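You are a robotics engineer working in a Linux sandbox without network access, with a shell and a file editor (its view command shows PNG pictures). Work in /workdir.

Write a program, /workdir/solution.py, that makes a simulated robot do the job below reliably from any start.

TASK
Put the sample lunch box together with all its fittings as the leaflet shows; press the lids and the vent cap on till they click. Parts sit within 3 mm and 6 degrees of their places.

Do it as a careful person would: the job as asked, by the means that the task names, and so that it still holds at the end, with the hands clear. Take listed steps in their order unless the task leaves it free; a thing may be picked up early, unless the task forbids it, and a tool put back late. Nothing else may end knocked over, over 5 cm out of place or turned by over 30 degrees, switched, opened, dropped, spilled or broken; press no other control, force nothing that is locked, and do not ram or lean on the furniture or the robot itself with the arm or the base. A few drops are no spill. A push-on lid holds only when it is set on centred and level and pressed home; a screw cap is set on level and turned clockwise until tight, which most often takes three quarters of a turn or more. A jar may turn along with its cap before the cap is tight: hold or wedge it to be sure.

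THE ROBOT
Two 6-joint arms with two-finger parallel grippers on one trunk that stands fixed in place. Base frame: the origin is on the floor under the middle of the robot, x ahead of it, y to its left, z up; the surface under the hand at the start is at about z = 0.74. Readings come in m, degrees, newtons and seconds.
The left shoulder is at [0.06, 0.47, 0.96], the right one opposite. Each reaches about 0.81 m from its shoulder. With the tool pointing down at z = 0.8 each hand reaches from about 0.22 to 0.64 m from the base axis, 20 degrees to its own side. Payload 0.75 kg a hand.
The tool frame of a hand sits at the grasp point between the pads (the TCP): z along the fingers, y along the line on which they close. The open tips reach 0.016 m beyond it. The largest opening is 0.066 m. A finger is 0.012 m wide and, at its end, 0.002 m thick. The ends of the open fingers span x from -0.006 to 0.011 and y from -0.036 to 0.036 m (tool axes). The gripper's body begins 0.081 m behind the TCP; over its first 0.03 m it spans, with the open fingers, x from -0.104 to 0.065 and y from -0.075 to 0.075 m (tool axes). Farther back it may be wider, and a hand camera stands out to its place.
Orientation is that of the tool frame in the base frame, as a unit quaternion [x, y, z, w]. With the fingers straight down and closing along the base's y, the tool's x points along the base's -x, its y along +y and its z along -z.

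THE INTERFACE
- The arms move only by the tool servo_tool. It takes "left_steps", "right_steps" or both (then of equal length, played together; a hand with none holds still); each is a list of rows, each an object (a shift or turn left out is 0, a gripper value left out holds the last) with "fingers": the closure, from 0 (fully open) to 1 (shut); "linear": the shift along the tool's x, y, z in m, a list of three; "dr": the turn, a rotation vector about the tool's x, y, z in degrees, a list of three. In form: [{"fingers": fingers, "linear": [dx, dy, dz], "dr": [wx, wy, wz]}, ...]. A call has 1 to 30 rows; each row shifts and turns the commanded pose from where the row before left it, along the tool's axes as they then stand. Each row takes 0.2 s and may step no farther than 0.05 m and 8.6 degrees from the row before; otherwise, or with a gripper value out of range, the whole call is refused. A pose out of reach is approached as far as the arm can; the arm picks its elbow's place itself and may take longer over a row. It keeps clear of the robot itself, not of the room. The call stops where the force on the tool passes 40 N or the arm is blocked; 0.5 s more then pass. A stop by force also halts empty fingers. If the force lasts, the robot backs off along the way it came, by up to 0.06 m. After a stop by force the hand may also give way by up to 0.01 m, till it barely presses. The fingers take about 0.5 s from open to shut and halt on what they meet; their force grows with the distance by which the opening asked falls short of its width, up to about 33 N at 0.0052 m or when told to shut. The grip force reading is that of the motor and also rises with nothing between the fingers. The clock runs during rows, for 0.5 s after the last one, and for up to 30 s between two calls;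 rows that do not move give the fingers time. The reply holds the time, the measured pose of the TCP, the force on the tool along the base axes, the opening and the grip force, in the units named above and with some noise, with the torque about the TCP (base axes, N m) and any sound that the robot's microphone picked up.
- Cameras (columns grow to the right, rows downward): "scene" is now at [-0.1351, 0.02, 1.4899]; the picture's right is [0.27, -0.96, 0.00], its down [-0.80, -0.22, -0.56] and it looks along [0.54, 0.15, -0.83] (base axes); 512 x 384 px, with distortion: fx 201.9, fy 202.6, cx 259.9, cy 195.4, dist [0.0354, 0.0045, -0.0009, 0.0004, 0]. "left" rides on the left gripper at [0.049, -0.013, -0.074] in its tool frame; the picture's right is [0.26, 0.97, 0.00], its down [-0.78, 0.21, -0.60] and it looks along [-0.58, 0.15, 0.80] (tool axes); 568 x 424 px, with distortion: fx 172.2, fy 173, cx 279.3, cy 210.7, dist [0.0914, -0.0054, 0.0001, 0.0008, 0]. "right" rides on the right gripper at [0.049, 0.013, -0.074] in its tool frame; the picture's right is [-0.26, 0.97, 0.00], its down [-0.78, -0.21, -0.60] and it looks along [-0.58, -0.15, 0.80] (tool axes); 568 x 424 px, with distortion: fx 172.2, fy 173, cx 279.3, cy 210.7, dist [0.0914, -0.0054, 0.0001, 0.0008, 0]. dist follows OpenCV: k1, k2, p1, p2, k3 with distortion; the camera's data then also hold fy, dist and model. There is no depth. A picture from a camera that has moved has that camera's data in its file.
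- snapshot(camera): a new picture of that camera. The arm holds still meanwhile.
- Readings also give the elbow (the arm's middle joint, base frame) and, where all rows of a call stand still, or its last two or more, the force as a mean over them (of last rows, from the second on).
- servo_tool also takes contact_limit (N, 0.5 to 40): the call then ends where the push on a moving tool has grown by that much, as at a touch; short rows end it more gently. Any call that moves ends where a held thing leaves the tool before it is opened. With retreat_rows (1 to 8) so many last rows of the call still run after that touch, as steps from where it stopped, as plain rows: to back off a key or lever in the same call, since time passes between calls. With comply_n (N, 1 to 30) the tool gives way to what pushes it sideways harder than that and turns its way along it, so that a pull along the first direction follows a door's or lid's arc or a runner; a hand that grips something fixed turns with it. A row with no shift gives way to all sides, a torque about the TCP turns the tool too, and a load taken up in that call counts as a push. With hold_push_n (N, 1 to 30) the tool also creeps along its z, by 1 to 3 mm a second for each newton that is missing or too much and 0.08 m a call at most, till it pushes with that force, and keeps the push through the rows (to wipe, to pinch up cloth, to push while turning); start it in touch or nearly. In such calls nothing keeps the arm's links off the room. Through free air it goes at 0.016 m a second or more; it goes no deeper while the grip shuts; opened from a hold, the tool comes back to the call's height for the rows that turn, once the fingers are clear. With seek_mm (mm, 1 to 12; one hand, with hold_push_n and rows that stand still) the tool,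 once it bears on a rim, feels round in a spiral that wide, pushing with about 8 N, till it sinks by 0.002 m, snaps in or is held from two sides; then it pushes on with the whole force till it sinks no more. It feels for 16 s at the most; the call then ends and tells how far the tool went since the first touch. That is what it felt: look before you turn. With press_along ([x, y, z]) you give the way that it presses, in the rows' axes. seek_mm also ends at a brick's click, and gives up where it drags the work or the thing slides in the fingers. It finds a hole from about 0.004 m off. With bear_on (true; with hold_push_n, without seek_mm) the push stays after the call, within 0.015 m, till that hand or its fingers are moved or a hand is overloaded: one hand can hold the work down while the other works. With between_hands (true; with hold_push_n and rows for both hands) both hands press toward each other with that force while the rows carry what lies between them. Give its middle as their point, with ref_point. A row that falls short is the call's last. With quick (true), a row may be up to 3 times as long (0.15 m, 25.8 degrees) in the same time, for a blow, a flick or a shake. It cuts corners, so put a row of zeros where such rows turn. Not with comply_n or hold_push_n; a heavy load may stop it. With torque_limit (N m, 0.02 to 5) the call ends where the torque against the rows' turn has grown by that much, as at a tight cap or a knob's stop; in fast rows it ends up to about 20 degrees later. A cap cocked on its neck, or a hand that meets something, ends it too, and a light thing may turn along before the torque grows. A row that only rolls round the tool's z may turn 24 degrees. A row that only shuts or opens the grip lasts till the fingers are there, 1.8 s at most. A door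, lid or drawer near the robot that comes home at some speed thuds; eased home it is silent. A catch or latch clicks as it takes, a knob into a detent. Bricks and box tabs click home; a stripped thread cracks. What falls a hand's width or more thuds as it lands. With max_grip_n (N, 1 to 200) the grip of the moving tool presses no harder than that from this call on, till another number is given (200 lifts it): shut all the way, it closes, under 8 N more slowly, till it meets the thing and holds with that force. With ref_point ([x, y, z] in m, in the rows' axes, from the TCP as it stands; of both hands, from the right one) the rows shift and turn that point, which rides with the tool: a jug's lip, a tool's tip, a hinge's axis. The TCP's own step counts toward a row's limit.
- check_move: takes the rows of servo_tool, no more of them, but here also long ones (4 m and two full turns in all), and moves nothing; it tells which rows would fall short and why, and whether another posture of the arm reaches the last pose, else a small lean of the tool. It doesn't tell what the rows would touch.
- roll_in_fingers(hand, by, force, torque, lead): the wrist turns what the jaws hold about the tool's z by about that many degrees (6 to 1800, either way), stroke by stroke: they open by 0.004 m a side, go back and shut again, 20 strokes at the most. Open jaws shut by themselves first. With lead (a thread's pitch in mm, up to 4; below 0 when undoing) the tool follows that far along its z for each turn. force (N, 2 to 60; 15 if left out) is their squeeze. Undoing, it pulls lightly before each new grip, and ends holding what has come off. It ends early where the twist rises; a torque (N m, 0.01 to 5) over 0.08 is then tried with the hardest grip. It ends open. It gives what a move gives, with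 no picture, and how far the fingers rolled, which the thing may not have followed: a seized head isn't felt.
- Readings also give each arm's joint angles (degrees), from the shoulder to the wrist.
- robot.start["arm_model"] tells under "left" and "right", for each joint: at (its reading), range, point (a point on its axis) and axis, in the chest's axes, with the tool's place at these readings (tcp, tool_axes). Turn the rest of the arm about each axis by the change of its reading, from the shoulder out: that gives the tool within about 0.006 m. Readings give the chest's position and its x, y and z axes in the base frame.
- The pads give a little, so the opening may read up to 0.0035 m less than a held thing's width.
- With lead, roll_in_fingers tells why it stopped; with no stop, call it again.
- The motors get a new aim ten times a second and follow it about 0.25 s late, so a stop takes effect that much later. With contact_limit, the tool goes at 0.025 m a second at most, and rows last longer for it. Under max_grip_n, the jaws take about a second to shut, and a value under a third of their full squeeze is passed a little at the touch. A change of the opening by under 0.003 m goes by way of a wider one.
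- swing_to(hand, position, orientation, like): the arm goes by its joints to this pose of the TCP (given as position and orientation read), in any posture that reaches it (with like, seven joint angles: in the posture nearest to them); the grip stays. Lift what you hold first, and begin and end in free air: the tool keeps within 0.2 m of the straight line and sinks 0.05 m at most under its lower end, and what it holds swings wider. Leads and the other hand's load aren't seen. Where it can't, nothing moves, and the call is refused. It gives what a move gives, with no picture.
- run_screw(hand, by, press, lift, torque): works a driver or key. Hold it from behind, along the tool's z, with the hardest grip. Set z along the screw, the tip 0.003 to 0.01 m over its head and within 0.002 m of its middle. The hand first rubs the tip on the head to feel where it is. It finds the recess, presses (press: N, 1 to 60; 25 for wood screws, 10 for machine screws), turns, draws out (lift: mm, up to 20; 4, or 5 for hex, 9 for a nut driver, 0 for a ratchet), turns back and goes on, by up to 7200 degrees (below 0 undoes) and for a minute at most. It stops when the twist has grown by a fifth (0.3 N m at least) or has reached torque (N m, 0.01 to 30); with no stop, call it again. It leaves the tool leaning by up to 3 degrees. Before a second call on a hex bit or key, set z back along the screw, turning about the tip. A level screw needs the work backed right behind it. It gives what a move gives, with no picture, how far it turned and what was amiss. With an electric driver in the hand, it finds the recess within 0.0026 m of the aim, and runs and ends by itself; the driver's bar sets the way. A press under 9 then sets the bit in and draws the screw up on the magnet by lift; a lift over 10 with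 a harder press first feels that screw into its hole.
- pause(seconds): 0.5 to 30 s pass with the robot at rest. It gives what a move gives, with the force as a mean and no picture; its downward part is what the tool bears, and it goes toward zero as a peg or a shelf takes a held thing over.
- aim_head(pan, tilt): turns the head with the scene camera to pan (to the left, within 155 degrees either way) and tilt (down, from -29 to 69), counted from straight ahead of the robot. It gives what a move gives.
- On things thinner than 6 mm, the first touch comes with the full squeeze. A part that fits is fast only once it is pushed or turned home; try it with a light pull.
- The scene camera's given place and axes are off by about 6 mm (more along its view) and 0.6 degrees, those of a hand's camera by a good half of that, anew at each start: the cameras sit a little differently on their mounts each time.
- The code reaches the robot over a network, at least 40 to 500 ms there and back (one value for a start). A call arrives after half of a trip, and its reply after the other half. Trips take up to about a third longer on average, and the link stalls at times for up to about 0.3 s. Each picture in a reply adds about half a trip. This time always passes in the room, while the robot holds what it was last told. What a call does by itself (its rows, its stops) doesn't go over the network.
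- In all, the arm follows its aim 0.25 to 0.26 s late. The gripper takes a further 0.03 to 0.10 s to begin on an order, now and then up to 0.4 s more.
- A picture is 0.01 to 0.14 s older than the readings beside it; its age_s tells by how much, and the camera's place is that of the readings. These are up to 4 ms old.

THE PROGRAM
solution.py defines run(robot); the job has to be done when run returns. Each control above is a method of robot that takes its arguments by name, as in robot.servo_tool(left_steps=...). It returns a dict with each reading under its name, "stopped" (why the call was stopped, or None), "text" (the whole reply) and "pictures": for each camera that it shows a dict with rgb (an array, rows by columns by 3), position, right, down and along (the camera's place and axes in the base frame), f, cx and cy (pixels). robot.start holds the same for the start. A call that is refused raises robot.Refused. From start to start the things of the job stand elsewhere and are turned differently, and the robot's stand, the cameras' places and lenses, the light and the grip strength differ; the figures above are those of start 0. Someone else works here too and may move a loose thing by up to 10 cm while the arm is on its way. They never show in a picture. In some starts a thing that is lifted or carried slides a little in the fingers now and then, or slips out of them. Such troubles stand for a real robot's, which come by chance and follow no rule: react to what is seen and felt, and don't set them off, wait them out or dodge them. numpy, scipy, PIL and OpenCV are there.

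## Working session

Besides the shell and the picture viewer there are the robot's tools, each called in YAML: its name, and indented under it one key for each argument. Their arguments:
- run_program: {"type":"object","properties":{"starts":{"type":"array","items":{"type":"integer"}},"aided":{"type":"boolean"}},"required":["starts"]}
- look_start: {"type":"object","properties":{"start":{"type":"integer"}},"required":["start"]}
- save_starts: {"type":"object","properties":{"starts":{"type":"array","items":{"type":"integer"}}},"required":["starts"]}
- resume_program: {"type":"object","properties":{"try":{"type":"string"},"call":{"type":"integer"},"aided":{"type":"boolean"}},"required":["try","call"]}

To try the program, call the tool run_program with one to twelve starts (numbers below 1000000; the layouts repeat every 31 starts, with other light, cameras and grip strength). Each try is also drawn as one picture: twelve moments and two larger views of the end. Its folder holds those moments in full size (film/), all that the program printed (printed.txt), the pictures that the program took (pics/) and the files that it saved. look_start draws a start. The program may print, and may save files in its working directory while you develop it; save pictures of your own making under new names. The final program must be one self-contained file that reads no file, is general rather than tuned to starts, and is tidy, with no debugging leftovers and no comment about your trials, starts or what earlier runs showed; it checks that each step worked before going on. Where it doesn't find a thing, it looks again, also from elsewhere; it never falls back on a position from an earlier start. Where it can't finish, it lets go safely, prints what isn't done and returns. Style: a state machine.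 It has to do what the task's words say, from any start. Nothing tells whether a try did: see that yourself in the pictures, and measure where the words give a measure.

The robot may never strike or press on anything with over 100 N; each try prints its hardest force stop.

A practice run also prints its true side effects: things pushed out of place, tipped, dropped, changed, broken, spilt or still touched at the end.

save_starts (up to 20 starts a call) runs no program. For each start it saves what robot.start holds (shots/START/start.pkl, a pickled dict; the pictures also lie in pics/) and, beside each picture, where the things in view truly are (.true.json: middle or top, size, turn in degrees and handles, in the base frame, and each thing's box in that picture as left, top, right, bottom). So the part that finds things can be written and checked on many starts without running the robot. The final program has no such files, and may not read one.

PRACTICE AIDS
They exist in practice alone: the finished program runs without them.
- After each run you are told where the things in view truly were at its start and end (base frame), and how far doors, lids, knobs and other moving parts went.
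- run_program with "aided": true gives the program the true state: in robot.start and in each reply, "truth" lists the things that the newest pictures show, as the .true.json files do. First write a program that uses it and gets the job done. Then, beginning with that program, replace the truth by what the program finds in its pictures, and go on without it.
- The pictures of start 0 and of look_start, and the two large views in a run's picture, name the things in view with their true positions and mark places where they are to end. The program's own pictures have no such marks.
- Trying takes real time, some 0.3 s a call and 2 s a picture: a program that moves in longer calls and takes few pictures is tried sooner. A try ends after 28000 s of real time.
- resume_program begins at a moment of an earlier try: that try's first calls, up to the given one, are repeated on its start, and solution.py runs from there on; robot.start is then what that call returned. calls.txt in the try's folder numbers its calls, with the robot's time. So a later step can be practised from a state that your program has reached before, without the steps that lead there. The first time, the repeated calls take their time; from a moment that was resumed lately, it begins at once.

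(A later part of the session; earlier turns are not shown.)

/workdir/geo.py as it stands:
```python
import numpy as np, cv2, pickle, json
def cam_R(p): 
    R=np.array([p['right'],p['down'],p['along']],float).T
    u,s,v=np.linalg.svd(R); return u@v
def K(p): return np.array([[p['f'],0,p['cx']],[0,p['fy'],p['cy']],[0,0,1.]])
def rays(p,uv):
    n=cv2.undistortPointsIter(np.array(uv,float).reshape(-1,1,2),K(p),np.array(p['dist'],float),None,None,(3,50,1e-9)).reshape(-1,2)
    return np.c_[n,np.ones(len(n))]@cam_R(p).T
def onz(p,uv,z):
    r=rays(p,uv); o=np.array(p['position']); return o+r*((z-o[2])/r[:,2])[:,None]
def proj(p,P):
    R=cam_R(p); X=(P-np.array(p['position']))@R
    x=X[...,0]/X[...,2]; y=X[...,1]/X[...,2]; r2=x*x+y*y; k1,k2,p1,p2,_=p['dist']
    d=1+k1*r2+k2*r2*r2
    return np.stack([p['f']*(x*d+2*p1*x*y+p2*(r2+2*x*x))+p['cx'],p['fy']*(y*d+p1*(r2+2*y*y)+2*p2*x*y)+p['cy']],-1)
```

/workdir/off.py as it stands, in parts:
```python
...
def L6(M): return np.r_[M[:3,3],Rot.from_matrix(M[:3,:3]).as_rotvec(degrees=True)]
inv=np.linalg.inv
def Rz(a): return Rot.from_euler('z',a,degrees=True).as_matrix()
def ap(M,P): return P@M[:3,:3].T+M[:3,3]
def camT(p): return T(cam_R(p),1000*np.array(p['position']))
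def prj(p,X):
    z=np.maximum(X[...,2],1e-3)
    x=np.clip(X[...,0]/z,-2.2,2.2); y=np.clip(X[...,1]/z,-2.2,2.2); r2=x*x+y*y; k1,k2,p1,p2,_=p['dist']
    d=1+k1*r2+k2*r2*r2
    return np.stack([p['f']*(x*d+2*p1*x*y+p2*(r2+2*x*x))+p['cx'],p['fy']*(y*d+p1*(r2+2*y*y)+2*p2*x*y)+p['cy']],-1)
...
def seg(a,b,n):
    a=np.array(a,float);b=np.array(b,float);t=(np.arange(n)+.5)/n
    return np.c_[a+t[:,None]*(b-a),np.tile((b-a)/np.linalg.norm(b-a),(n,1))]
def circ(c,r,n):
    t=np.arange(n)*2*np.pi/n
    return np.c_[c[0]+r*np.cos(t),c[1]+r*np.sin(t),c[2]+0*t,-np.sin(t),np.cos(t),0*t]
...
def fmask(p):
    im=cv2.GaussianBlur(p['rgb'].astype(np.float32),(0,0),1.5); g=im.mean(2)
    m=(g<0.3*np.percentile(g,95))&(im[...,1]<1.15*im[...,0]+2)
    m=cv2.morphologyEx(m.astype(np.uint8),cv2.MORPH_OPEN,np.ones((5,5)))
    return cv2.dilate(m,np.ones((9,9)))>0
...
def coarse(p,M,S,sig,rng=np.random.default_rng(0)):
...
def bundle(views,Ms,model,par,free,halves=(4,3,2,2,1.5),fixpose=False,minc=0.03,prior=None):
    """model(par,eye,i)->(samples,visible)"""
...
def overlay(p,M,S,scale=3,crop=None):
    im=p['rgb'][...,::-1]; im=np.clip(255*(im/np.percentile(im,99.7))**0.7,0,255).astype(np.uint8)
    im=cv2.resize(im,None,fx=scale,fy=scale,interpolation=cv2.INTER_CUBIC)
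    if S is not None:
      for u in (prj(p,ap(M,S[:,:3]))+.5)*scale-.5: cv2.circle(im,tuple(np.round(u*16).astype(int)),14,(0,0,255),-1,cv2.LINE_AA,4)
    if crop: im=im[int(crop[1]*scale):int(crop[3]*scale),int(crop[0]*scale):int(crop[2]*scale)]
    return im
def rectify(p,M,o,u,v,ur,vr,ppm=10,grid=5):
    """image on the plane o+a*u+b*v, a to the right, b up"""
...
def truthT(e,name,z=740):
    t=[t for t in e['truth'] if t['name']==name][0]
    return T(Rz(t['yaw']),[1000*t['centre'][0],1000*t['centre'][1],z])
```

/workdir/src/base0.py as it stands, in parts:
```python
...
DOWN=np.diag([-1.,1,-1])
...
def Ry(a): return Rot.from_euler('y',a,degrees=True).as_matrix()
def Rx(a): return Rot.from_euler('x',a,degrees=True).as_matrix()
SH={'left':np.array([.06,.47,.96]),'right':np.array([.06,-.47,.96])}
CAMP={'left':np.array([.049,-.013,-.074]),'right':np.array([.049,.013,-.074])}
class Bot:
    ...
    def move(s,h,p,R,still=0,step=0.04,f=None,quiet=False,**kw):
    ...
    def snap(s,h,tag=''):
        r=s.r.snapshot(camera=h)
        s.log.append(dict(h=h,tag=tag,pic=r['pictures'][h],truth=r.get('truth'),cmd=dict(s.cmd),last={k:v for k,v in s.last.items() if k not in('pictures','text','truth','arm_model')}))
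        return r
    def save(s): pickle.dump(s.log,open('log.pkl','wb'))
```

View /workdir/v/a.png

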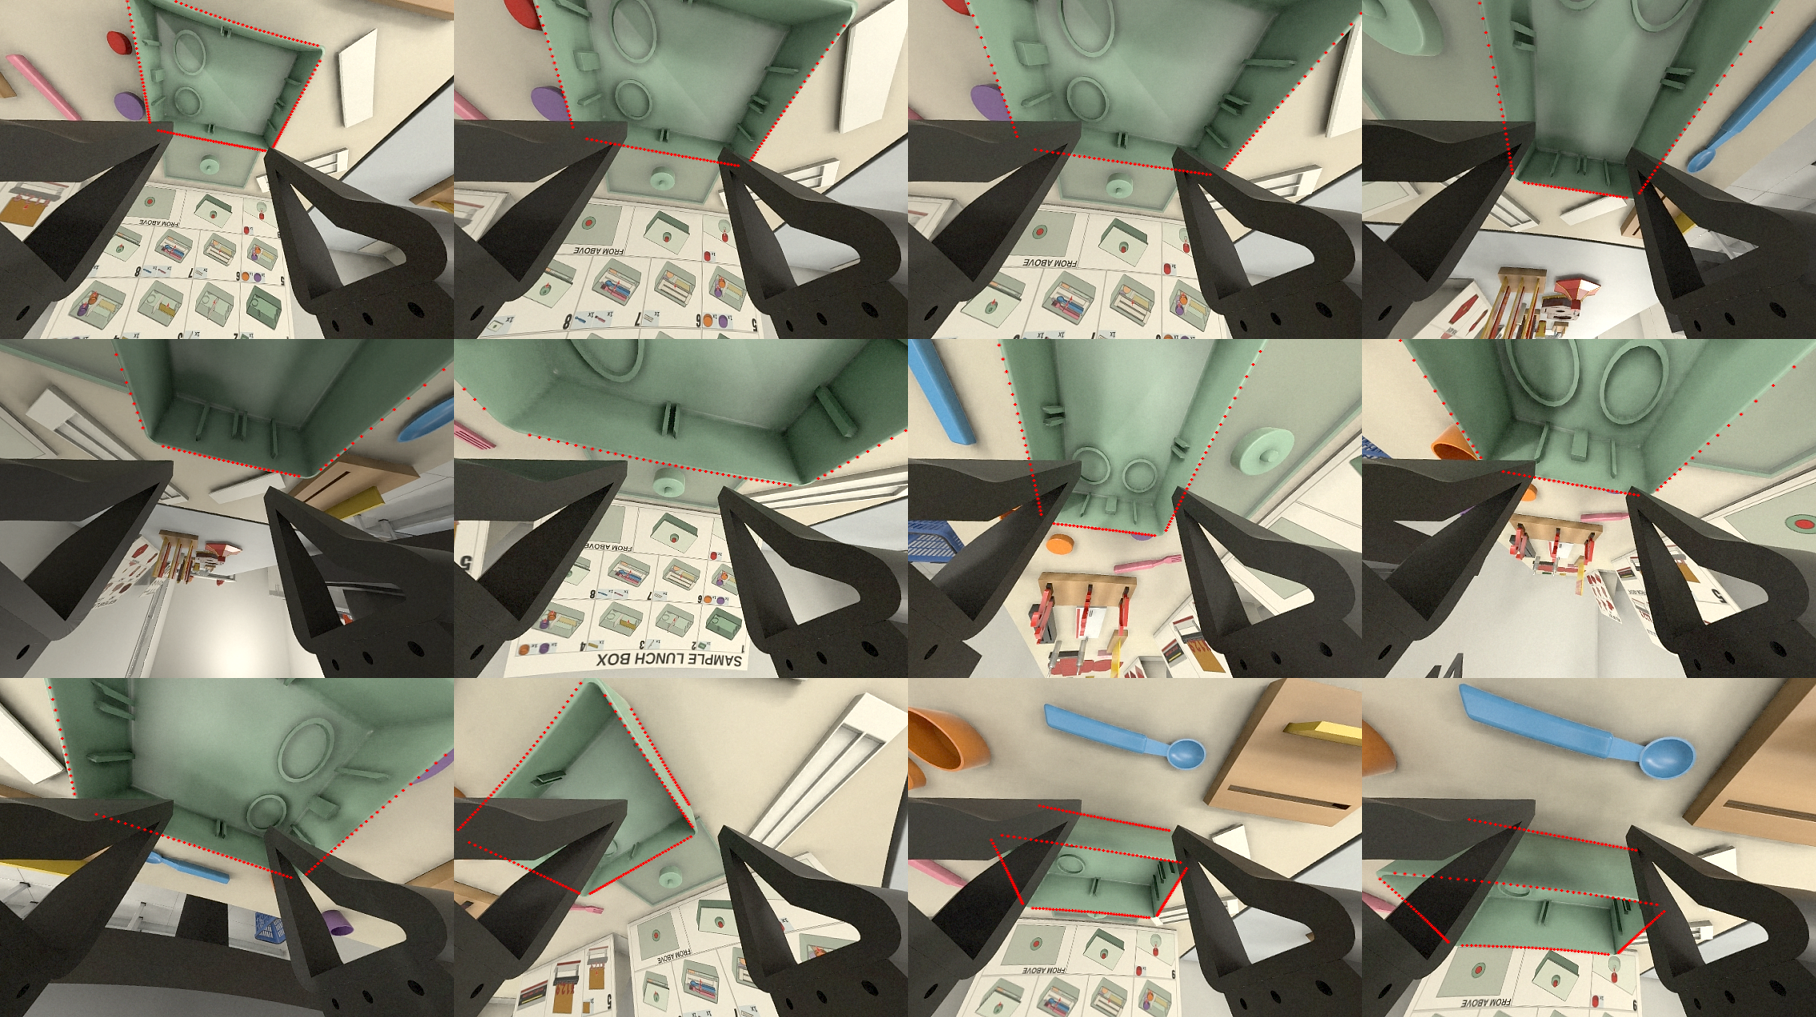

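```bash
cd /workdir; python3 - <<'E'
from off import *
L=pickle.load(open('runs/005_start1/log.pkl','rb')); M=pickle.load(open('v/boxM.pkl','rb'))
a=rectify(L[13]['pic'],M[13],(0,0,5),(1,0,0),(0,1,0),(10,100),(-62,62),6,10)
b=rectify(L[19]['pic'],M[19],(0,0,5),(1,0,0),(0,1,0),(10,100),(-62,62),6,10)
c=rectify(L[17]['pic'],M[17],(0,56,0),(1,0,0),(0,0,1),(-30,70),(0,62),6,5)
d=rectify(L[16]['pic'],M[16],(-88,0,0),(0,1,0),(0,0,1),(-50,50),(0,62),6,5)
e=rectify(L[19]['pic'],M[19],(88,0,0),(0,1,0),(0,0,1),(-50,50),(0,62),6,5)
f=rectify(L[29]['pic'],M[29],(0,56,0),(1,0,0),(0,0,1),(-30,70),(0,62),6,5)
g=rectify(L[20]['pic'],M[20],(0,0,25),(0,1,0),(1,0,0),(-40,40),(-120,-58),6,5)
cv2.imwrite('v/a.png',np.vstack([np.hstack([a,b,np.vstack([c,d])]),np.hstack([e,f,g])]))
E
```

```text
(no output)
```

View /workdir/v/a.png

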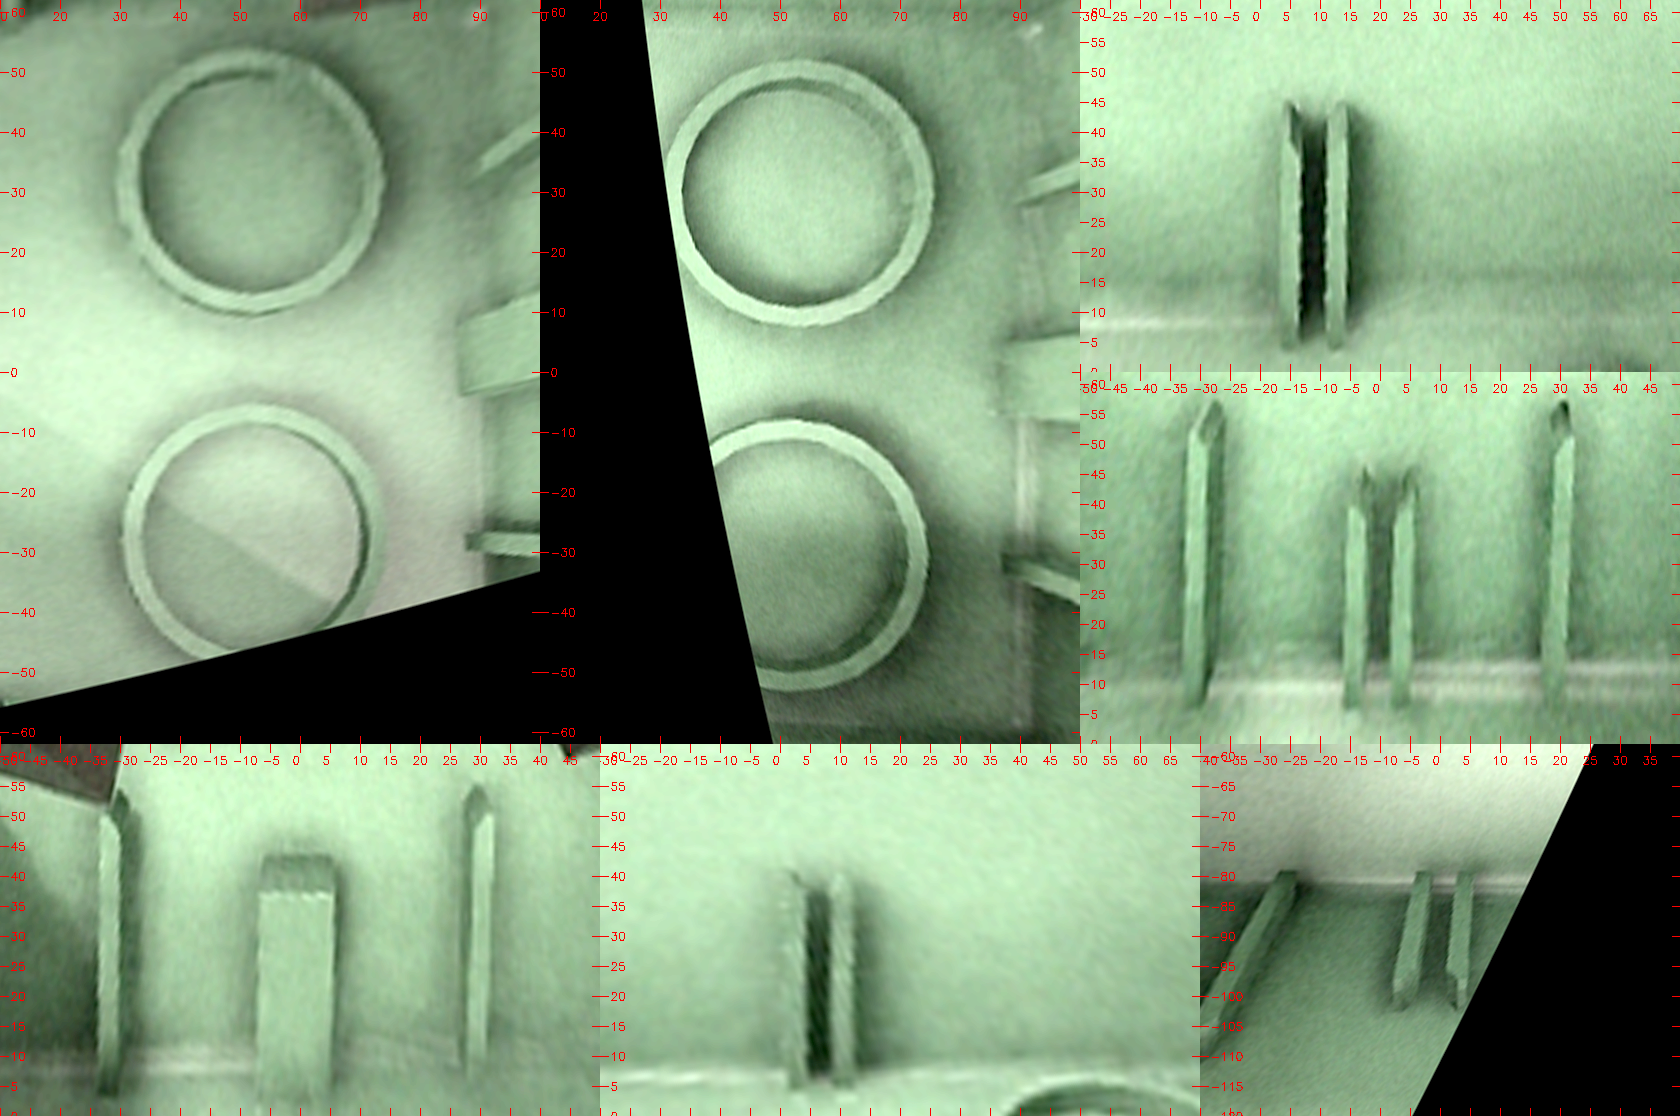

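```bash
cd /workdir; cat > fitbox2.py <<'E'
from off import *
import fitbox
np.set_printoptions(precision=1,suppress=True,linewidth=150)
def inside(S,eye):
    t=(62-S[:,2])/(eye[2]-S[:,2]); q=S[:,:3]+t[:,None]*(eye-S[:,:3])
    return (abs(q[:,0])<90)&(abs(q[:,1])<58)
def model(P,eye,i):
    S0,V0=fitbox.model(P,eye,i); S=[]
    for s in(-1,1):
        for r in(P['r0'],P['r1']): S.append(circ((P['rx'],s*P['ry'],P['rz']),r,30))
        for k in(-1,1):
            for d in (P['g'],P['g']+P['th']):
                S.append(seg((P['sx']+k*d,s*P['sy'],8),(P['sx']+k*d,s*P['sy'],33),5))
                if s<0: S.append(seg((-P['ex'],k*d,8),(-P['ex'],k*d,33),5))
            for d in (P['gy'],P['gy']+P['th']): S.append(seg((s*P['gx'],k*d,8),(s*P['gx'],k*d,43),7))
    S=np.vstack(S)
    return np.vstack([S0,S]),np.r_[V0,inside(S,eye)]
P0=dict(w=3,t=0,r0=18.5,r1=21.5,rx=52,ry=30,rz=7,g=2.5,th=3,sx=8,sy=55,ex=87,gx=87,gy=28.5)
if __name__=='__main__':
  L=pickle.load(open('runs/005_start1/log.pkl','rb')); M=pickle.load(open('v/boxM.pkl','rb'))
  idx=list(M); V=[L[i]['pic'] for i in idx]; Ms=[]
  for i,p in zip(idx,V):
    p['mask']=fmask(p); S,v=model(P0,inv(M[i])[:3,3],0)
    Ms.append(coarse(p,M[i],S[v],np.array([3,3,3,1.5,1.5,1.5])))
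  Ms,P,r=bundle(V,Ms,model,P0,list(P0),halves=(2,1.5,1.5,1))
  print(r,{k:round(float(v),2) for k,v in P.items()})
  for i,p,m in zip(idx,V,Ms):
    e=L[i];B=truthT(e,'sample lunch box');Ct=B@inv(m); C=camT(p)
    print(i,Ct[:3,3]-C[:3,3],L6(Ct@inv(C))[3:],e['last']['left_joint angles'])
  pickle.dump(dict(zip(idx,Ms)),open('v/boxM2.pkl','wb'))
E
python3 fitbox2.py
cat src/base0.py - > solution.py <<'E'
def run(robot):
    b=Bot(robot); rng=np.random.default_rng(1)
    box=np.array([t for t in robot.start['truth'] if t['name']=='sample lunch box'][0]['centre'])
    for h,sg in(('left',1),('right',-1)): b.move(h,[0.4,0.4*sg,1.05],DOWN)
    for h,sg in(('left',1),('right',-1)):
        R=Ry(-50)@DOWN; p=[0.55,0.4*sg,1.15]
        for f in (0,0.25,0.5,0.75,0.9,1):
            b.move(h,p,R,still=3,f=f); b.snap(h,'fing')
        b.move(h,[0.4,0.3*sg,1.0],DOWN,f=0)
        n=0
        while n<22:
            az=np.degrees(np.arctan2(box[1]-SH[h][1],box[0]-SH[h][0]))
            R=Rz(az)@Ry(-rng.uniform(-5,35))@Rx(rng.uniform(-20,20))@Rz(-130+260*n/21)@DOWN
            look=R@np.array([-0.2,0,1]); look/=np.linalg.norm(look)
            c=box+rng.uniform(-.02,.02,3)-look*rng.uniform(0.19,0.23); p=c-R@CAMP[h]
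            if p[2]<0.86 or np.linalg.norm(p-0.2*R[:,2]-SH[h])>0.58: 
                if rng.random()<0.002: n+=1
                continue
            b.move(h,p,R,still=2); b.snap(h,'box'); n+=1
            if n==11:
                for d in ([.003,0,0],[.006,0,0],[0,0,0],[0,.003,0],[0,.006,0],[0,0,0],[0,0,.005],[0,0,.015],[0,0,0]):
                    b.move(h,p+d,R,still=2); b.snap(h,'small')
        b.move(h,[0.4,0.4*sg,1.05],DOWN)
    robot.aim_head(pan=5,tilt=55); b.snap('scene','scene')
    b.save()
E
```

```text
0.13191128157752122 {'w': 3.16, 't': 1.76, 'r0': 18.82, 'r1': 21.74, 'rx': 51.72, 'ry': 29.51, 'rz': 7.51, 'g': 2.28, 'th': 3.22, 'sx': 8.01, 'sy': 55.6, 'ex': 88.15, 'gx': 88.24, 'gy': 28.91}
12 [3.2 2.5 0.3] [ 0.3 -0.7 -3.1] [40.4, 45.0, 0.0, 46.1, -1.2, 88.4, 40.3]
13 [ 3.4  2.8 -0.7] [ 0.3 -0.6 -3.1] [39.4, 51.4, 0.0, 45.3, -1.2, 83.2, 39.6]
14 [ 2.8  2.6 -0.9] [ 0.4 -0.7 -3.1] [39.4, 53.7, 0.0, 45.5, -1.2, 79.8, 39.5]
15 [-6.6  2.1 -0.9] [-0.1 -1.3 -3.1] [37.4, 44.5, 0.0, 65.8, -1.1, 70.1, 127.2]
16 [-3.6  0.7 -0.8] [ 0.7  1.3 -3. ] [39.8, 49.2, 0.0, 58.7, -19.4, 88.2, 133.4]
17 [3.4 3.5 0.8] [ 0.9 -0.4 -3.3] [42.2, 47.6, 0.0, 64.2, -22.7, 52.4, 53.7]
18 [ 3.6 -4.5 -2.1] [-0.1 -1.3 -3. ] [42.5, 55.6, 0.0, 42.9, -1.3, 81.4, -46.7]
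19 [ 0.6 -1.7  0.3] [-0.5 -3.5 -0.9] [40.3, 51.7, 0.0, 56.3, 20.5, 58.2, -58.8]
20 [-3.4 -6.9 -1.2] [-0.2 -1.1 -3.1] [43.1, 43.7, 0.0, 67.7, -1.2, 69.0, -125.9]
21 [ 7.4 -0.2  1. ] [ 0.1 -0.6 -3.2] [31.7, 39.5, 0.0, 69.6, -1.1, 71.7, -13.6]
28 [ 1.1  3.8 -0.6] [-0.1 -0.9 -3. ] [47.5, 30.3, 0.0, 90.4, -1.4, 58.9, 47.9]
29 [ 2.5  8.4 -1.3] [-0.9 -0.5 -3.2] [47.5, 35.4, 0.0, 91.4, -1.5, 52.2, 48.2]
30 [ 1.3  3.6 -0.5] [-0.2 -0.9 -3. ] [47.5, 29.7, 0.0, 90.2, -1.6, 61.0, 48.2]
```

run_program:
  starts: [10,3,41]
  aided: true

```text
start 10: the program ran to its end; ended at 149 s after 156 calls; force stops 0; side effects: none; picture: runs/006_start10/film.png
truly, at the start (base frame, m): sample lunch box middle [0.43, 0.01, 0.771], turned -90.0 degrees; grooved divider middle [0.36, 0.273, 0.744], turned 147.0 degrees; short divider middle [0.265, 0.202, 0.762], turned -90.0 degrees; orange sauce pot middle [0.327, -0.227, 0.754], turned 76.0 degrees; purple sauce pot middle [0.567, -0.146, 0.754], turned 19.0 degrees; cutlery rest middle [0.539, 0.248, 0.744], turned -78.0 degrees; thick spoon middle [0.249, -0.016, 0.746], turned -89.0 degrees; thick fork middle [0.315, -0.006, 0.746], turned -88.0 degrees; orange pot lid middle [0.32, -0.149, 0.746], turned 73.0 degrees; purple pot lid middle [0.574, -0.258, 0.746], turned -53.0 degrees; lunch box lid middle [0.57, 0.01, 0.757], turned -90.0 degrees; vent cap middle [0.437, -0.146, 0.748], turned -14.0 degrees; nine numeral middle [0.415, -0.373, 0.78], turned -90.0 degrees; yuan sign middle [0.415, -0.317, 0.78], turned -90.0 degrees; seven numeral middle [0.335, -0.373, 0.78], turned -90.0 degrees; two numeral middle [0.335, -0.317, 0.78], turned -90.0 degrees
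truly, at the end (base frame, m): sample lunch box middle [0.43, 0.01, 0.771], turned -90.0 degrees; grooved divider middle [0.36, 0.273, 0.744], turned 147.0 degrees; short divider middle [0.265, 0.202, 0.762], turned -90.0 degrees; orange sauce pot middle [0.327, -0.227, 0.754], turned 76.0 degrees; purple sauce pot middle [0.567, -0.146, 0.754], turned 19.0 degrees; cutlery rest middle [0.539, 0.248, 0.744], turned -78.0 degrees; thick spoon middle [0.249, -0.016, 0.746], turned -89.0 degrees; thick fork middle [0.315, -0.006, 0.746], turned -88.0 degrees; orange pot lid middle [0.32, -0.149, 0.746], turned 73.0 degrees; lunch box lid middle [0.57, 0.01, 0.757], turned -90.0 degrees; vent cap middle [0.437, -0.146, 0.748], turned -14.0 degrees; yuan sign middle [0.415, -0.317, 0.78], turned -90.0 degrees; four numeral middle [0.495, -0.317, 0.78], turned -90.0 degrees; two numeral middle [0.335, -0.317, 0.78], turned -90.0 degrees; yellow pane middle [0.482, 0.555, 0.811], turned -90.0 degrees; numeral holder middle [0.415, -0.345, 0.748], turned -90.0 degrees
0.5] [43.2, 31.4, 0.0, 86.3, 29.1, 35.4, -26.5] 0.0659 121.1
right [ 0.4354 -0.0389  0.8844] err [ 0.5  0.4 -4.8] [-0.74  0.26  0.3 ] None [5.9, 6.6, -0.2] [43.2, 31.4, 0.0, 86.4, 29.5, 35.4, -27.0] 0.0659 122.5
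right [ 0.4354 -0.0389  0.8894] err [ -0.8  -0.6 -10.6] [-1.03  0.5   0.41] None [3.2, 3.1, -4.0] [43.2, 31.4, 0.0, 86.4, 29.2, 35.9, -26.9] 0.0659 123.9
right [ 0.4354 -0.0389  0.8994] err [ -2.7  -2.6 -16.3] [-1.6  1.1  0.6] None [0.5, -0.9, -6.2] [43.2, 30.8, 0.0, 86.3, 28.3, 37.2, -25.7] 0.0659 125.3
right [ 0.4354 -0.0389  0.8844] err [1.3 0.8 1.7] [-0.27 -0.14  0.17] None [0.4, 1.7, 2.6] [43.2, 30.8, 0.0, 86.3, 29.4, 35.6, -26.8] 0.0659 126.7
right [ 0.3789 -0.0133  0.8602] err [ 3.  -0.  -0.9] [-0.52 -0.33  0.17] None [2.4, 2.8, 1.6] [58.7, 30.9, 0.0, 90.4, -21.2, 31.2, 17.3] 0.0659 128.5
right [ 0.4137 -0.0688  0.8752] err [ 2.  -0.3 -7.4] [-1.07  0.29  0.09] None [8.7, 9.4, -3.8] [43.0, 26.4, 0.0, 97.8, 31.7, 28.9, -55.5] 0.0659 130.2
right [ 0.3852 -0.0076  0.8852] err [ 0.  -3.7 -1.9] [-0.59 -0.51  0.2 ] None [-5.8, -10.4, 0.2] [56.8, 29.0, 0.0, 88.2, -10.8, 33.8, -18.7] 0.0659 132.0
right [ 0.4437 -0.0288  0.862 ] err [-0.3 -1.6 -0.6] [-0.88 -0.33 -0.09] None [-9.1, -7.7, 1.9] [42.2, 38.4, 0.0, 75.9, 28.4, 46.5, -73.9] 0.0659 133.8
right [ 0.4035 -0.0553  0.8864] err [ 2.6 -0.6 -7.6] [-1.27  0.49  0.17] None [8.3, 9.2, -3.6] [50.4, 24.5, 0.0, 97.8, -2.1, 25.2, -55.9] 0.0659 135.6
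right [0.3869 0.0186 0.907 ] err [ 0.6 -2.6 -1.6] [-0.69 -0.29 -0.25] None [-7.2, -13.9, -1.6] [60.6, 38.3, 0.0, 64.8, -15.6, 60.1, -52.2] 0.0659 137.4
right [0.3757 0.0085 0.8892] err [  3.4  -2.4 -12.5] [-1.24  0.08 -0.44] None [6.8, 12.8, -3.5] [60.9, 33.9, 0.0, 80.3, -20.5, 43.2, -57.2] 0.0659 139.0
right [ 0.4041 -0.0308  0.8722] err [ 1.5  0.1 -2.6] [-0.72 -0.2   0.02] None [0.4, 2.0, 1.0] [46.4, 31.7, 0.0, 86.1, 24.7, 39.4, -118.3] 0.0659 141.0
right [ 0.4082 -0.0047  0.9006] err [ 1.1 -3.1 -3. ] [-0.78 -0.06  0.13] None [-9.1, -12.7, -1.4] [52.8, 39.5, 0.0, 62.5, 0.3, 63.7, -105.3] 0.0659 142.8
right [ 0.378  -0.0024  0.8923] err [  2.4  -1.5 -12.2] [-1.51  0.26 -0.34] None [9.0, 12.9, -1.9] [56.2, 34.9, 0.0, 75.1, -2.7, 51.5, -112.3] 0.0659 144.4
right [ 0.4217 -0.0617  0.8845] err [ 3.  -1.7 -9.1] [-1.11  0.29 -0.07] None [9.5, 8.3, -2.4] [40.4, 30.8, 0.0, 87.2, 31.8, 44.0, -165.7] 0.0659 146.2
right [ 0.4  -0.4   1.05] err [  22.8  322.8 -165.3] [   5.03   43.73 -160.52] None [10.0, 8.9, -1.9] [38.7, 29.2, 0.0, 87.7, 32.5, 47.9, -174.3] 0.0659 147.6

start 3: the program ran to its end; ended at 151 s after 156 calls; force stops 0; side effects: none; picture: runs/006_start3/film.png
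truly, at the start (base frame, m): sample lunch box middle [0.43, 0.06, 0.771], turned -90.0 degrees; grooved divider middle [0.388, 0.222, 0.744], turned 171.0 degrees; short divider middle [0.256, 0.275, 0.762], turned -89.0 degrees; orange sauce pot middle [0.349, -0.088, 0.754], turned -151.0 degrees; purple sauce pot middle [0.425, -0.086, 0.754], turned 115.0 degrees; cutlery rest middle [0.565, 0.29, 0.744], turned 95.0 degrees; thick spoon middle [0.406, -0.171, 0.746], turned -13.0 degrees; thick fork middle [0.304, 0.073, 0.746], turned -109.0 degrees; orange pot lid middle [0.268, -0.192, 0.746], turned 141.0 degrees; purple pot lid middle [0.542, -0.082, 0.746], turned -23.0 degrees; lunch box lid middle [0.57, 0.06, 0.757], turned -90.0 degrees; vent cap middle [0.572, -0.149, 0.748], turned -131.0 degrees; divider holder middle [0.278, 0.275, 0.748], turned -89.0 degrees; two numeral middle [0.335, -0.267, 0.78], turned -90.0 degrees; yuan sign middle [0.415, -0.267, 0.78], turned -90.0 degrees; seven numeral middle [0.335, -0.323, 0.78], turned -90.0 degrees
truly, at the end (base frame, m): sample lunch box middle [0.43, 0.06, 0.771], turned -90.0 degrees; grooved divider middle [0.388, 0.222, 0.744], turned 171.0 degrees; short divider middle [0.256, 0.275, 0.762], turned -89.0 degrees; orange sauce pot middle [0.349, -0.088, 0.754], turned -151.0 degrees; purple sauce pot middle [0.425, -0.086, 0.754], turned 115.0 degrees; cutlery rest middle [0.565, 0.29, 0.744], turned 95.0 degrees; thick spoon middle [0.406, -0.171, 0.746], turned -13.0 degrees; thick fork middle [0.304, 0.073, 0.746], turned -109.0 degrees; orange pot lid middle [0.268, -0.192, 0.746], turned 141.0 degrees; purple pot lid middle [0.542, -0.082, 0.746], turned -23.0 degrees; lunch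 box lid middle [0.57, 0.06, 0.757], turned -90.0 degrees; yuan sign middle [0.415, -0.267, 0.78], turned -90.0 degrees; two numeral middle [0.335, -0.267, 0.78], turned -90.0 degrees; four numeral middle [0.495, -0.267, 0.78], turned -90.0 degrees; numeral holder middle [0.415, -0.295, 0.748], turned -90.0 degrees; nine numeral middle [0.415, -0.323, 0.78], turned -90.0 degrees
[-3.3, -5.6, -2.4] [50.6, 32.4, 0.0, 86.8, 13.9, 31.2, -9.7] 0.066 122.0
right [ 0.4042 -0.0123  0.8716] err [-0.5  0.3 -9.1] [-1.05  0.71  0.28] None [8.5, 10.5, -3.5] [50.6, 32.4, 0.0, 87.1, 14.4, 30.9, -10.4] 0.066 123.4
right [ 0.4042 -0.0123  0.8766] err [ -0.7   0.1 -11.1] [-1.    0.61  0.26] None [7.9, 10.2, -4.1] [50.6, 32.0, 0.0, 87.2, 14.4, 31.1, -10.4] 0.066 124.8
right [ 0.4042 -0.0123  0.8866] err [ -2.5  -2.4 -15. ] [-1.38  1.06  0.39] None [1.0, 3.0, -5.4] [50.5, 31.1, 0.0, 87.3, 13.8, 32.5, -9.8] 0.066 126.2
right [ 0.4042 -0.0123  0.8716] err [0.5 0.7 2.1] [-0.06  0.01  0.22] None [1.5, 3.9, 3.1] [50.5, 31.1, 0.0, 87.4, 14.4, 30.7, -10.4] 0.066 127.7
right [0.4054 0.0212 0.9222] err [ 0.3 -3.6 -1.5] [-0.52  0.48 -0.33] None [-11.0, -14.5, -1.6] [52.9, 38.9, 0.0, 60.2, 6.1, 61.6, -10.9] 0.066 129.5
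right [ 0.415  -0.0155  0.8934] err [ -0.3  -0.5 -10.8] [-0.96  0.66  0.13] None [11.1, 12.7, -1.6] [48.6, 36.3, 0.0, 72.9, 12.7, 51.9, -32.8] 0.066 131.1
right [0.4441 0.0257 0.8632] err [-1.  -1.9 -1.6] [-0.72  0.29 -0.17] None [-14.5, -14.3, 0.5] [45.7, 51.6, 0.0, 49.8, 23.2, 63.5, -51.1] 0.066 132.7
right [0.4105 0.0261 0.8954] err [  2.   -1.9 -11.8] [-1.06  1.2  -0.26] None [12.0, 13.8, -1.4] [50.6, 39.3, 0.0, 69.1, 16.5, 47.1, -58.4] 0.066 134.6
right [0.3807 0.0507 0.8976] err [ 1.  -2.6 -1.1] [-0.47 -0.11  0.05] None [-5.9, -12.6, -0.2] [63.0, 44.6, 0.0, 55.2, -16.9, 63.4, -40.3] 0.066 136.6
right [ 0.4267 -0.004   0.8879] err [ 1.3  0.3 -3.6] [-0.51  0.1  -0.04] None [2.2, 1.7, 0.8] [44.0, 39.1, 0.0, 70.9, 30.8, 51.3, -99.5] 0.066 138.8
right [0.3982 0.0359 0.8915] err [-0.5 -2.  -1.3] [-0.38  0.45  0.24] None [-8.4, -14.3, -0.1] [59.5, 42.5, 0.0, 60.1, -11.9, 58.3, -70.2] 0.066 140.8
right [0.3541 0.0326 0.8751] err [  4.3  -3.2 -11.2] [-1.32  0.28 -0.39] None [7.8, 13.6, -3.0] [65.0, 36.2, 0.0, 79.9, -27.1, 41.1, -62.6] 0.066 142.6
right [0.416  0.0092 0.9029] err [-1.1 -1.  -1. ] [-0.5   0.27  0.13] None [-12.7, -13.2, -1.4] [47.1, 43.7, 0.0, 56.1, 20.7, 67.5, -121.7] 0.066 144.9
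right [0.4091 0.0114 0.9203] err [  4.1  -1.3 -11.2] [-1.04  0.72 -0.33] None [13.3, 12.8, -0.1] [48.8, 38.1, 0.0, 65.5, 17.4, 56.3, -133.2] 0.066 146.7
right [ 0.3985 -0.0185  0.8967] err [-0.7  1.3 -9.8] [-1.16  0.99  0.24] None [9.9, 10.9, -2.0] [46.1, 31.2, 0.0, 85.0, 32.1, 41.3, -163.6] 0.066 148.5
right [ 0.4  -0.4   1.05] err [  -1.5  364.4 -155. ] [   7.07   46.69 -155.51] None [7.2, 7.6, -2.5] [43.7, 29.4, 0.0, 86.3, 34.2, 45.4, -175.0] 0.066 149.8

start 41: the program ran to its end; ended at 176 s after 156 calls; force stops 0; side effects: none; picture: runs/006_start41/film.png
truly, at the start (base frame, m): sample lunch box middle [0.43, 0.01, 0.771], turned -90.0 degrees; grooved divider middle [0.36, 0.273, 0.744], turned 147.0 degrees; short divider middle [0.265, 0.202, 0.762], turned -90.0 degrees; orange sauce pot middle [0.327, -0.227, 0.754], turned 76.0 degrees; purple sauce pot middle [0.567, -0.146, 0.754], turned 19.0 degrees; cutlery rest middle [0.539, 0.248, 0.744], turned -78.0 degrees; thick spoon middle [0.249, -0.016, 0.746], turned -89.0 degrees; thick fork middle [0.315, -0.006, 0.746], turned -88.0 degrees; orange pot lid middle [0.32, -0.149, 0.746], turned 73.0 degrees; purple pot lid middle [0.574, -0.258, 0.746], turned -53.0 degrees; lunch box lid middle [0.57, 0.01, 0.757], turned -90.0 degrees; vent cap middle [0.437, -0.146, 0.748], turned -14.0 degrees; two numeral middle [0.335, -0.317, 0.78], turned -90.0 degrees; yuan sign middle [0.415, -0.317, 0.78], turned -90.0 degrees; seven numeral middle [0.335, -0.373, 0.78], turned -90.0 degrees; nine numeral middle [0.415, -0.373, 0.78], turned -90.0 degrees
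truly, at the end (base frame, m): sample lunch box middle [0.43, 0.01, 0.771], turned -90.0 degrees; grooved divider middle [0.36, 0.273, 0.744], turned 147.0 degrees; short divider middle [0.265, 0.202, 0.762], turned -90.0 degrees; orange sauce pot middle [0.327, -0.227, 0.754], turned 76.0 degrees; purple sauce pot middle [0.567, -0.146, 0.754], turned 19.0 degrees; cutlery rest middle [0.539, 0.248, 0.744], turned -78.0 degrees; thick spoon middle [0.249, -0.016, 0.746], turned -89.0 degrees; thick fork middle [0.315, -0.006, 0.746], turned -88.0 degrees; orange pot lid middle [0.32, -0.149, 0.746], turned 73.0 degrees; lunch box lid middle [0.57, 0.01, 0.757], turned -90.0 degrees; vent cap middle [0.437, -0.146, 0.748], turned -14.0 degrees; yuan sign middle [0.415, -0.317, 0.78], turned -90.0 degrees; four numeral middle [0.495, -0.317, 0.78], turned -90.0 degrees; two numeral middle [0.335, -0.317, 0.78], turned -90.0 degrees; yellow pane middle [0.482, 0.555, 0.811], turned -90.0 degrees; numeral holder middle [0.415, -0.345, 0.748], turned -90.0 degrees
9, -1.3] [43.2, 31.6, 0.0, 86.1, 29.3, 35.4, -26.6] 0.0658 142.3
right [ 0.4354 -0.0389  0.8844] err [ 0.7  1.3 -5.6] [-0.62  0.38  0.08] None [6.9, 7.9, -1.6] [43.2, 31.6, 0.0, 86.3, 29.7, 35.4, -27.0] 0.0658 144.0
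right [ 0.4354 -0.0389  0.8894] err [ -0.5   0.5 -10.9] [-0.8   0.57  0.5 ] None [6.3, 6.4, -3.7] [43.2, 31.6, 0.0, 86.3, 29.5, 35.8, -27.0] 0.0658 145.8
right [ 0.4354 -0.0389  0.8994] err [ -2.9  -1.6 -14.9] [-1.28  1.02  0.49] None [1.0, 0.4, -5.7] [43.2, 30.8, 0.0, 86.3, 28.6, 37.1, -26.0] 0.0658 147.5
right [ 0.4354 -0.0389  0.8844] err [1.7 1.7 2.9] [ 0.   -0.17  0.23] None [1.7, 3.6, 3.6] [43.2, 30.7, 0.0, 86.3, 29.7, 35.4, -27.0] 0.0658 149.3
right [ 0.3789 -0.0133  0.8602] err [3.4 1.  0.6] [-0.07 -0.32  0.  ] None [3.6, 2.8, 2.5] [58.7, 30.9, 0.0, 90.4, -21.3, 30.8, 17.6] 0.0658 151.4
right [ 0.4137 -0.0688  0.8752] err [ 1.3  0.  -7.9] [-0.7   0.33 -0.22] None [7.1, 9.0, -3.4] [43.0, 26.4, 0.0, 98.0, 32.4, 28.5, -55.8] 0.0658 153.6
right [ 0.3852 -0.0076  0.8852] err [-0.2 -2.9 -2. ] [-0.53  0.02  0.07] None [-6.7, -9.9, 0.1] [56.7, 29.1, 0.0, 87.9, -10.1, 34.1, -19.1] 0.0658 155.8
right [ 0.4437 -0.0288  0.862 ] err [ 0.1 -3.2 -1.3] [-0.48  0.   -0.23] None [-9.8, -8.3, 1.7] [41.9, 38.3, 0.0, 76.4, 29.0, 46.2, -74.4] 0.0658 157.9
right [ 0.4035 -0.0553  0.8864] err [ 3.2 -1.1 -9.2] [-1.05  0.42 -0.07] None [8.6, 8.7, -2.2] [50.4, 24.7, 0.0, 97.9, -2.1, 24.8, -55.7] 0.0658 160.1
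right [0.3869 0.0186 0.907 ] err [ 1.7 -3.6 -1.3] [-0.5   0.19 -0.54] None [-9.1, -12.9, -1.1] [60.2, 38.3, 0.0, 64.7, -14.8, 60.2, -52.6] 0.0658 162.2
right [0.3757 0.0085 0.8892] err [  4.6  -3.7 -11.3] [-1.14  0.22 -0.66] None [5.7, 10.9, -3.2] [60.7, 33.8, 0.0, 80.2, -20.1, 43.4, -57.5] 0.0658 164.2
right [ 0.4041 -0.0308  0.8722] err [ 1.3  0.6 -0.9] [-0.34 -0.18  0.01] None [0.6, 1.8, 1.3] [46.3, 31.6, 0.0, 86.2, 25.2, 39.3, -118.7] 0.0658 166.5
right [ 0.4082 -0.0047  0.9006] err [ 0.6 -2.8 -2.2] [-0.55 -0.02  0.38] None [-9.3, -12.9, -1.0] [52.8, 39.4, 0.0, 62.6, 0.5, 63.7, -105.4] 0.0658 168.7
right [ 0.378  -0.0024  0.8923] err [  2.5  -3.2 -12.2] [-1.39  0.27 -0.44] None [4.5, 7.7, -2.6] [56.1, 34.5, 0.0, 75.8, -2.5, 51.1, -112.3] 0.0658 170.6
right [ 0.4217 -0.0617  0.8845] err [ 1.9 -0.7 -8.8] [-0.86  0.44 -0.14] None [9.3, 8.1, -2.2] [40.5, 30.7, 0.0, 87.3, 32.1, 43.8, -165.8] 0.0658 172.8
right [ 0.4  -0.4   1.05] err [  22.2  323.4 -165.2] [   4.7    44.31 -160.61] None [9.7, 8.4, -2.6] [38.7, 29.3, 0.0, 87.7, 32.9, 47.9, -174.3] 0.0658 174.3
```

```bash
cd /workdir; cat > fitarm.py <<'E'
from off import *
from fitbox2 import model
np.set_printoptions(precision=1,suppress=True,linewidth=170)
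P0={'w': 3.1, 't': 0, 'r0': 18.8, 'r1': 21.75, 'rx': 51.7, 'ry': 29.5, 'rz': 7.5, 'g': 2.4, 'th': 3.1, 'sx': 8.0, 'sy': 56, 'ex': 88, 'gx': 88, 'gy': 28.9}
out={}
for run in ('006_start10','006_start3','006_start41'):
  L=pickle.load(open(f'runs/{run}/log.pkl','rb'))
  for i,e in enumerate(L):
    if e['tag'] not in('box','small'): continue
    p=e['pic'];p['mask']=fmask(p)
    B=truthT(e,'sample lunch box'); M=inv(camT(p))@B
    S,v=model(P0,inv(M)[:3,3],0)
    M=coarse(p,M,S[v][::2],np.array([6,6,4,3,3,3.]))
    (M,),P,r=bundle([p],[M],model,P0,[],halves=(3,2,1.5,1))
    Ct=B@inv(M); C=camT(p)
    out[run,i]=(Ct,r)
    if run=='006_start10' and e['h']=='left': print(e['h'][0],e['tag'],i,round(r,2),Ct[:3,3]-C[:3,3],L6(Ct@inv(C))[3:],e['last'][e['h']+'_joint angles'])
pickle.dump(out,open('v/arm.pkl','wb'))
E
time python3 fitarm.py
```

```text
l box 6 0.29 [-4.4 13.1 -5.4] [-4.6  2.3  2.1] [64.4, 34.9, 0.0, 76.3, -24.8, 60.3, -102.9]
l box 7 0.34 [-14.2   4.4   2.1] [-2.5 -1.6  2.3] [51.5, 26.5, 0.0, 88.9, 5.7, 37.5, -122.1]
l box 8 0.19 [-5.6 -3.7  1.1] [-0.8  1.8  1.4] [59.7, 47.0, 0.0, 51.6, -12.9, 75.4, -93.6]
l box 9 0.26 [-12.2   4.1   2.8] [-2.9 -0.4  1.9] [55.4, 28.2, 0.0, 82.0, -4.8, 47.0, -86.3]
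l box 10 0.25 [-5.4  0.8  7.3] [-3.3  0.4  2.3] [40.2, 40.8, 0.0, 61.9, 21.1, 69.0, -99.6]
l box 11 0.25 [0.  0.8 5.8] [-2.6  2.3  2.8] [50.7, 23.2, 0.0, 97.0, -0.1, 31.9, -68.7]
l box 12 0.3 [ 8.1  7.1 -2.9] [-4.1  3.3  0.2] [59.3, 30.8, 0.0, 85.8, -21.2, 44.4, -32.9]
l box 13 0.2 [-1.2 -2.3  0.6] [-2.   1.7  2.6] [59.3, 31.7, 0.0, 87.1, -31.0, 37.5, -10.9]
l box 14 0.26 [-2.2 -4.1  1.8] [-2.2  1.   2.3] [56.0, 33.5, 0.0, 75.9, -13.4, 51.4, -18.1]
l box 15 0.27 [-1.7 -1.   0.2] [-2.2  1.6  2.1] [64.5, 28.0, 0.0, 87.9, -33.9, 47.5, 18.5]
l box 16 0.19 [ 4.5 -1.2 13.3] [-2.6  1.1  2.3] [35.1, 33.4, 0.0, 72.7, 26.1, 63.9, -34.7]
l small 17 0.36 [ 0.1 -2.  11.2] [-2.6  0.5  2.8] [35.1, 33.9, 0.0, 71.8, 26.1, 64.4, -34.8]
l small 18 0.24 [ 5.6 -1.4 13.6] [-2.6  1.4  2.3] [34.9, 34.3, 0.0, 71.0, 26.1, 64.8, -34.8]
l small 19 0.36 [-1.4 -1.9 11.3] [-2.7  0.1  2.9] [34.9, 34.3, 0.0, 72.0, 26.1, 64.1, -34.9]
l small 20 0.37 [-2.  -1.7 11.2] [-2.7 -0.1  2.9] [34.9, 34.3, 0.0, 72.6, 26.6, 64.0, -35.6]
l small 21 0.35 [-3.  -1.4 11.3] [-2.7 -0.3  3.1] [34.7, 34.2, 0.0, 73.2, 26.7, 63.9, -35.9]
l small 22 0.18 [ 5.  -0.9 12.8] [-2.6  1.2  2.4] [34.7, 34.2, 0.0, 73.1, 26.7, 63.9, -35.8]
l small 23 0.38 [-2.2 -1.6 11.1] [-2.7 -0.1  2.9] [34.7, 34.2, 0.0, 72.5, 26.7, 64.6, -35.5]
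l small 24 0.4 [-0.6 -1.9 11.2] [-2.7  0.3  2.8] [34.7, 34.0, 0.0, 71.7, 26.4, 65.9, -34.7]
l small 25 0.38 [ 1.  -1.9 11.1] [-2.6  0.7  2.9] [34.7, 33.9, 0.0, 72.3, 26.5, 64.1, -35.1]
l box 26 0.44 [-3.7 -1.3  7.4] [-3.  -0.6  2.9] [43.1, 35.2, 0.0, 72.9, 17.1, 52.5, -12.5]
l box 27 0.27 [ 1.8 -1.7  9.7] [-2.2 -0.2  3.5] [41.3, 29.9, 0.0, 89.2, 29.2, 40.0, -14.2]
l box 28 0.35 [4.  1.8 7.5] [-3.5  0.7  2.2] [38.7, 43.0, 0.0, 61.4, 23.3, 71.0, 9.1]
l box 29 0.2 [ 9.  -5.  10.4] [-0.9  3.5  1.5] [55.0, 39.9, 0.0, 58.8, -9.9, 72.9, 49.8]
l box 30 0.24 [7.  3.3 7.6] [-2.8  0.7  2.6] [45.7, 26.7, 0.0, 90.5, 15.0, 38.0, 38.8]
l box 31 0.33 [9.6 5.9 4.7] [-4.   2.   1.6] [40.2, 45.1, 0.0, 55.0, 18.3, 78.7, 52.1]
l box 32 0.3 [ 7.9  3.7 10.5] [-2.5  2.2  1.6] [47.7, 38.1, 0.0, 62.6, 4.4, 70.0, 75.4]
l box 33 0.31 [-4.9  3.2  6.4] [-2.9 -0.9  1.9] [44.3, 37.8, 0.0, 62.7, 8.9, 74.1, 82.7]
l box 34 0.2 [5.  6.5 6. ] [-2.5  0.9  2.6] [50.6, 27.4, 0.0, 93.9, -6.1, 34.4, 109.4]
l box 35 0.33 [-3.7  7.4  5.5] [-3.2 -0.8  2.3] [44.9, 30.7, 0.0, 78.8, 15.7, 58.3, 102.6]
l box 36 0.39 [ 5.6 13.7  1.8] [-4.   1.4  2.8] [52.1, 21.7, 0.0, 102.7, -3.1, 30.3, 133.3]
real	3m10.809s
user	3m0.995s
sys	0m5.572s
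```

```bash
cd /workdir; python3 - <<'E'
from off import *
from fitbox2 import model
P0={'w': 3.1, 't': 0, 'r0': 18.8, 'r1': 21.75, 'rx': 51.7, 'ry': 29.5, 'rz': 7.5, 'g': 2.4, 'th': 3.1, 'sx': 8.0, 'sy': 56, 'ex': 88, 'gx': 88, 'gy': 28.9}
A=pickle.load(open('v/arm.pkl','rb'));run='006_start10';L=pickle.load(open(f'runs/{run}/log.pkl','rb'))
ims=[]
for i in (18,20):
    e=L[i];p=e['pic'];M=inv(A[run,i][0])@truthT(e,'sample lunch box');S,v=model(P0,inv(M)[:3,3],0)
    c=prj(p,ap(M,np.array([0,0,30.]))).astype(int)
    ims.append(overlay(p,M,S[v][::2],4,(c[0]-115,c[1]-90,c[0]+115,c[1]+90)))
cv2.imwrite('v/a.png',np.hstack(ims))
E
```

```text
(no output)
```

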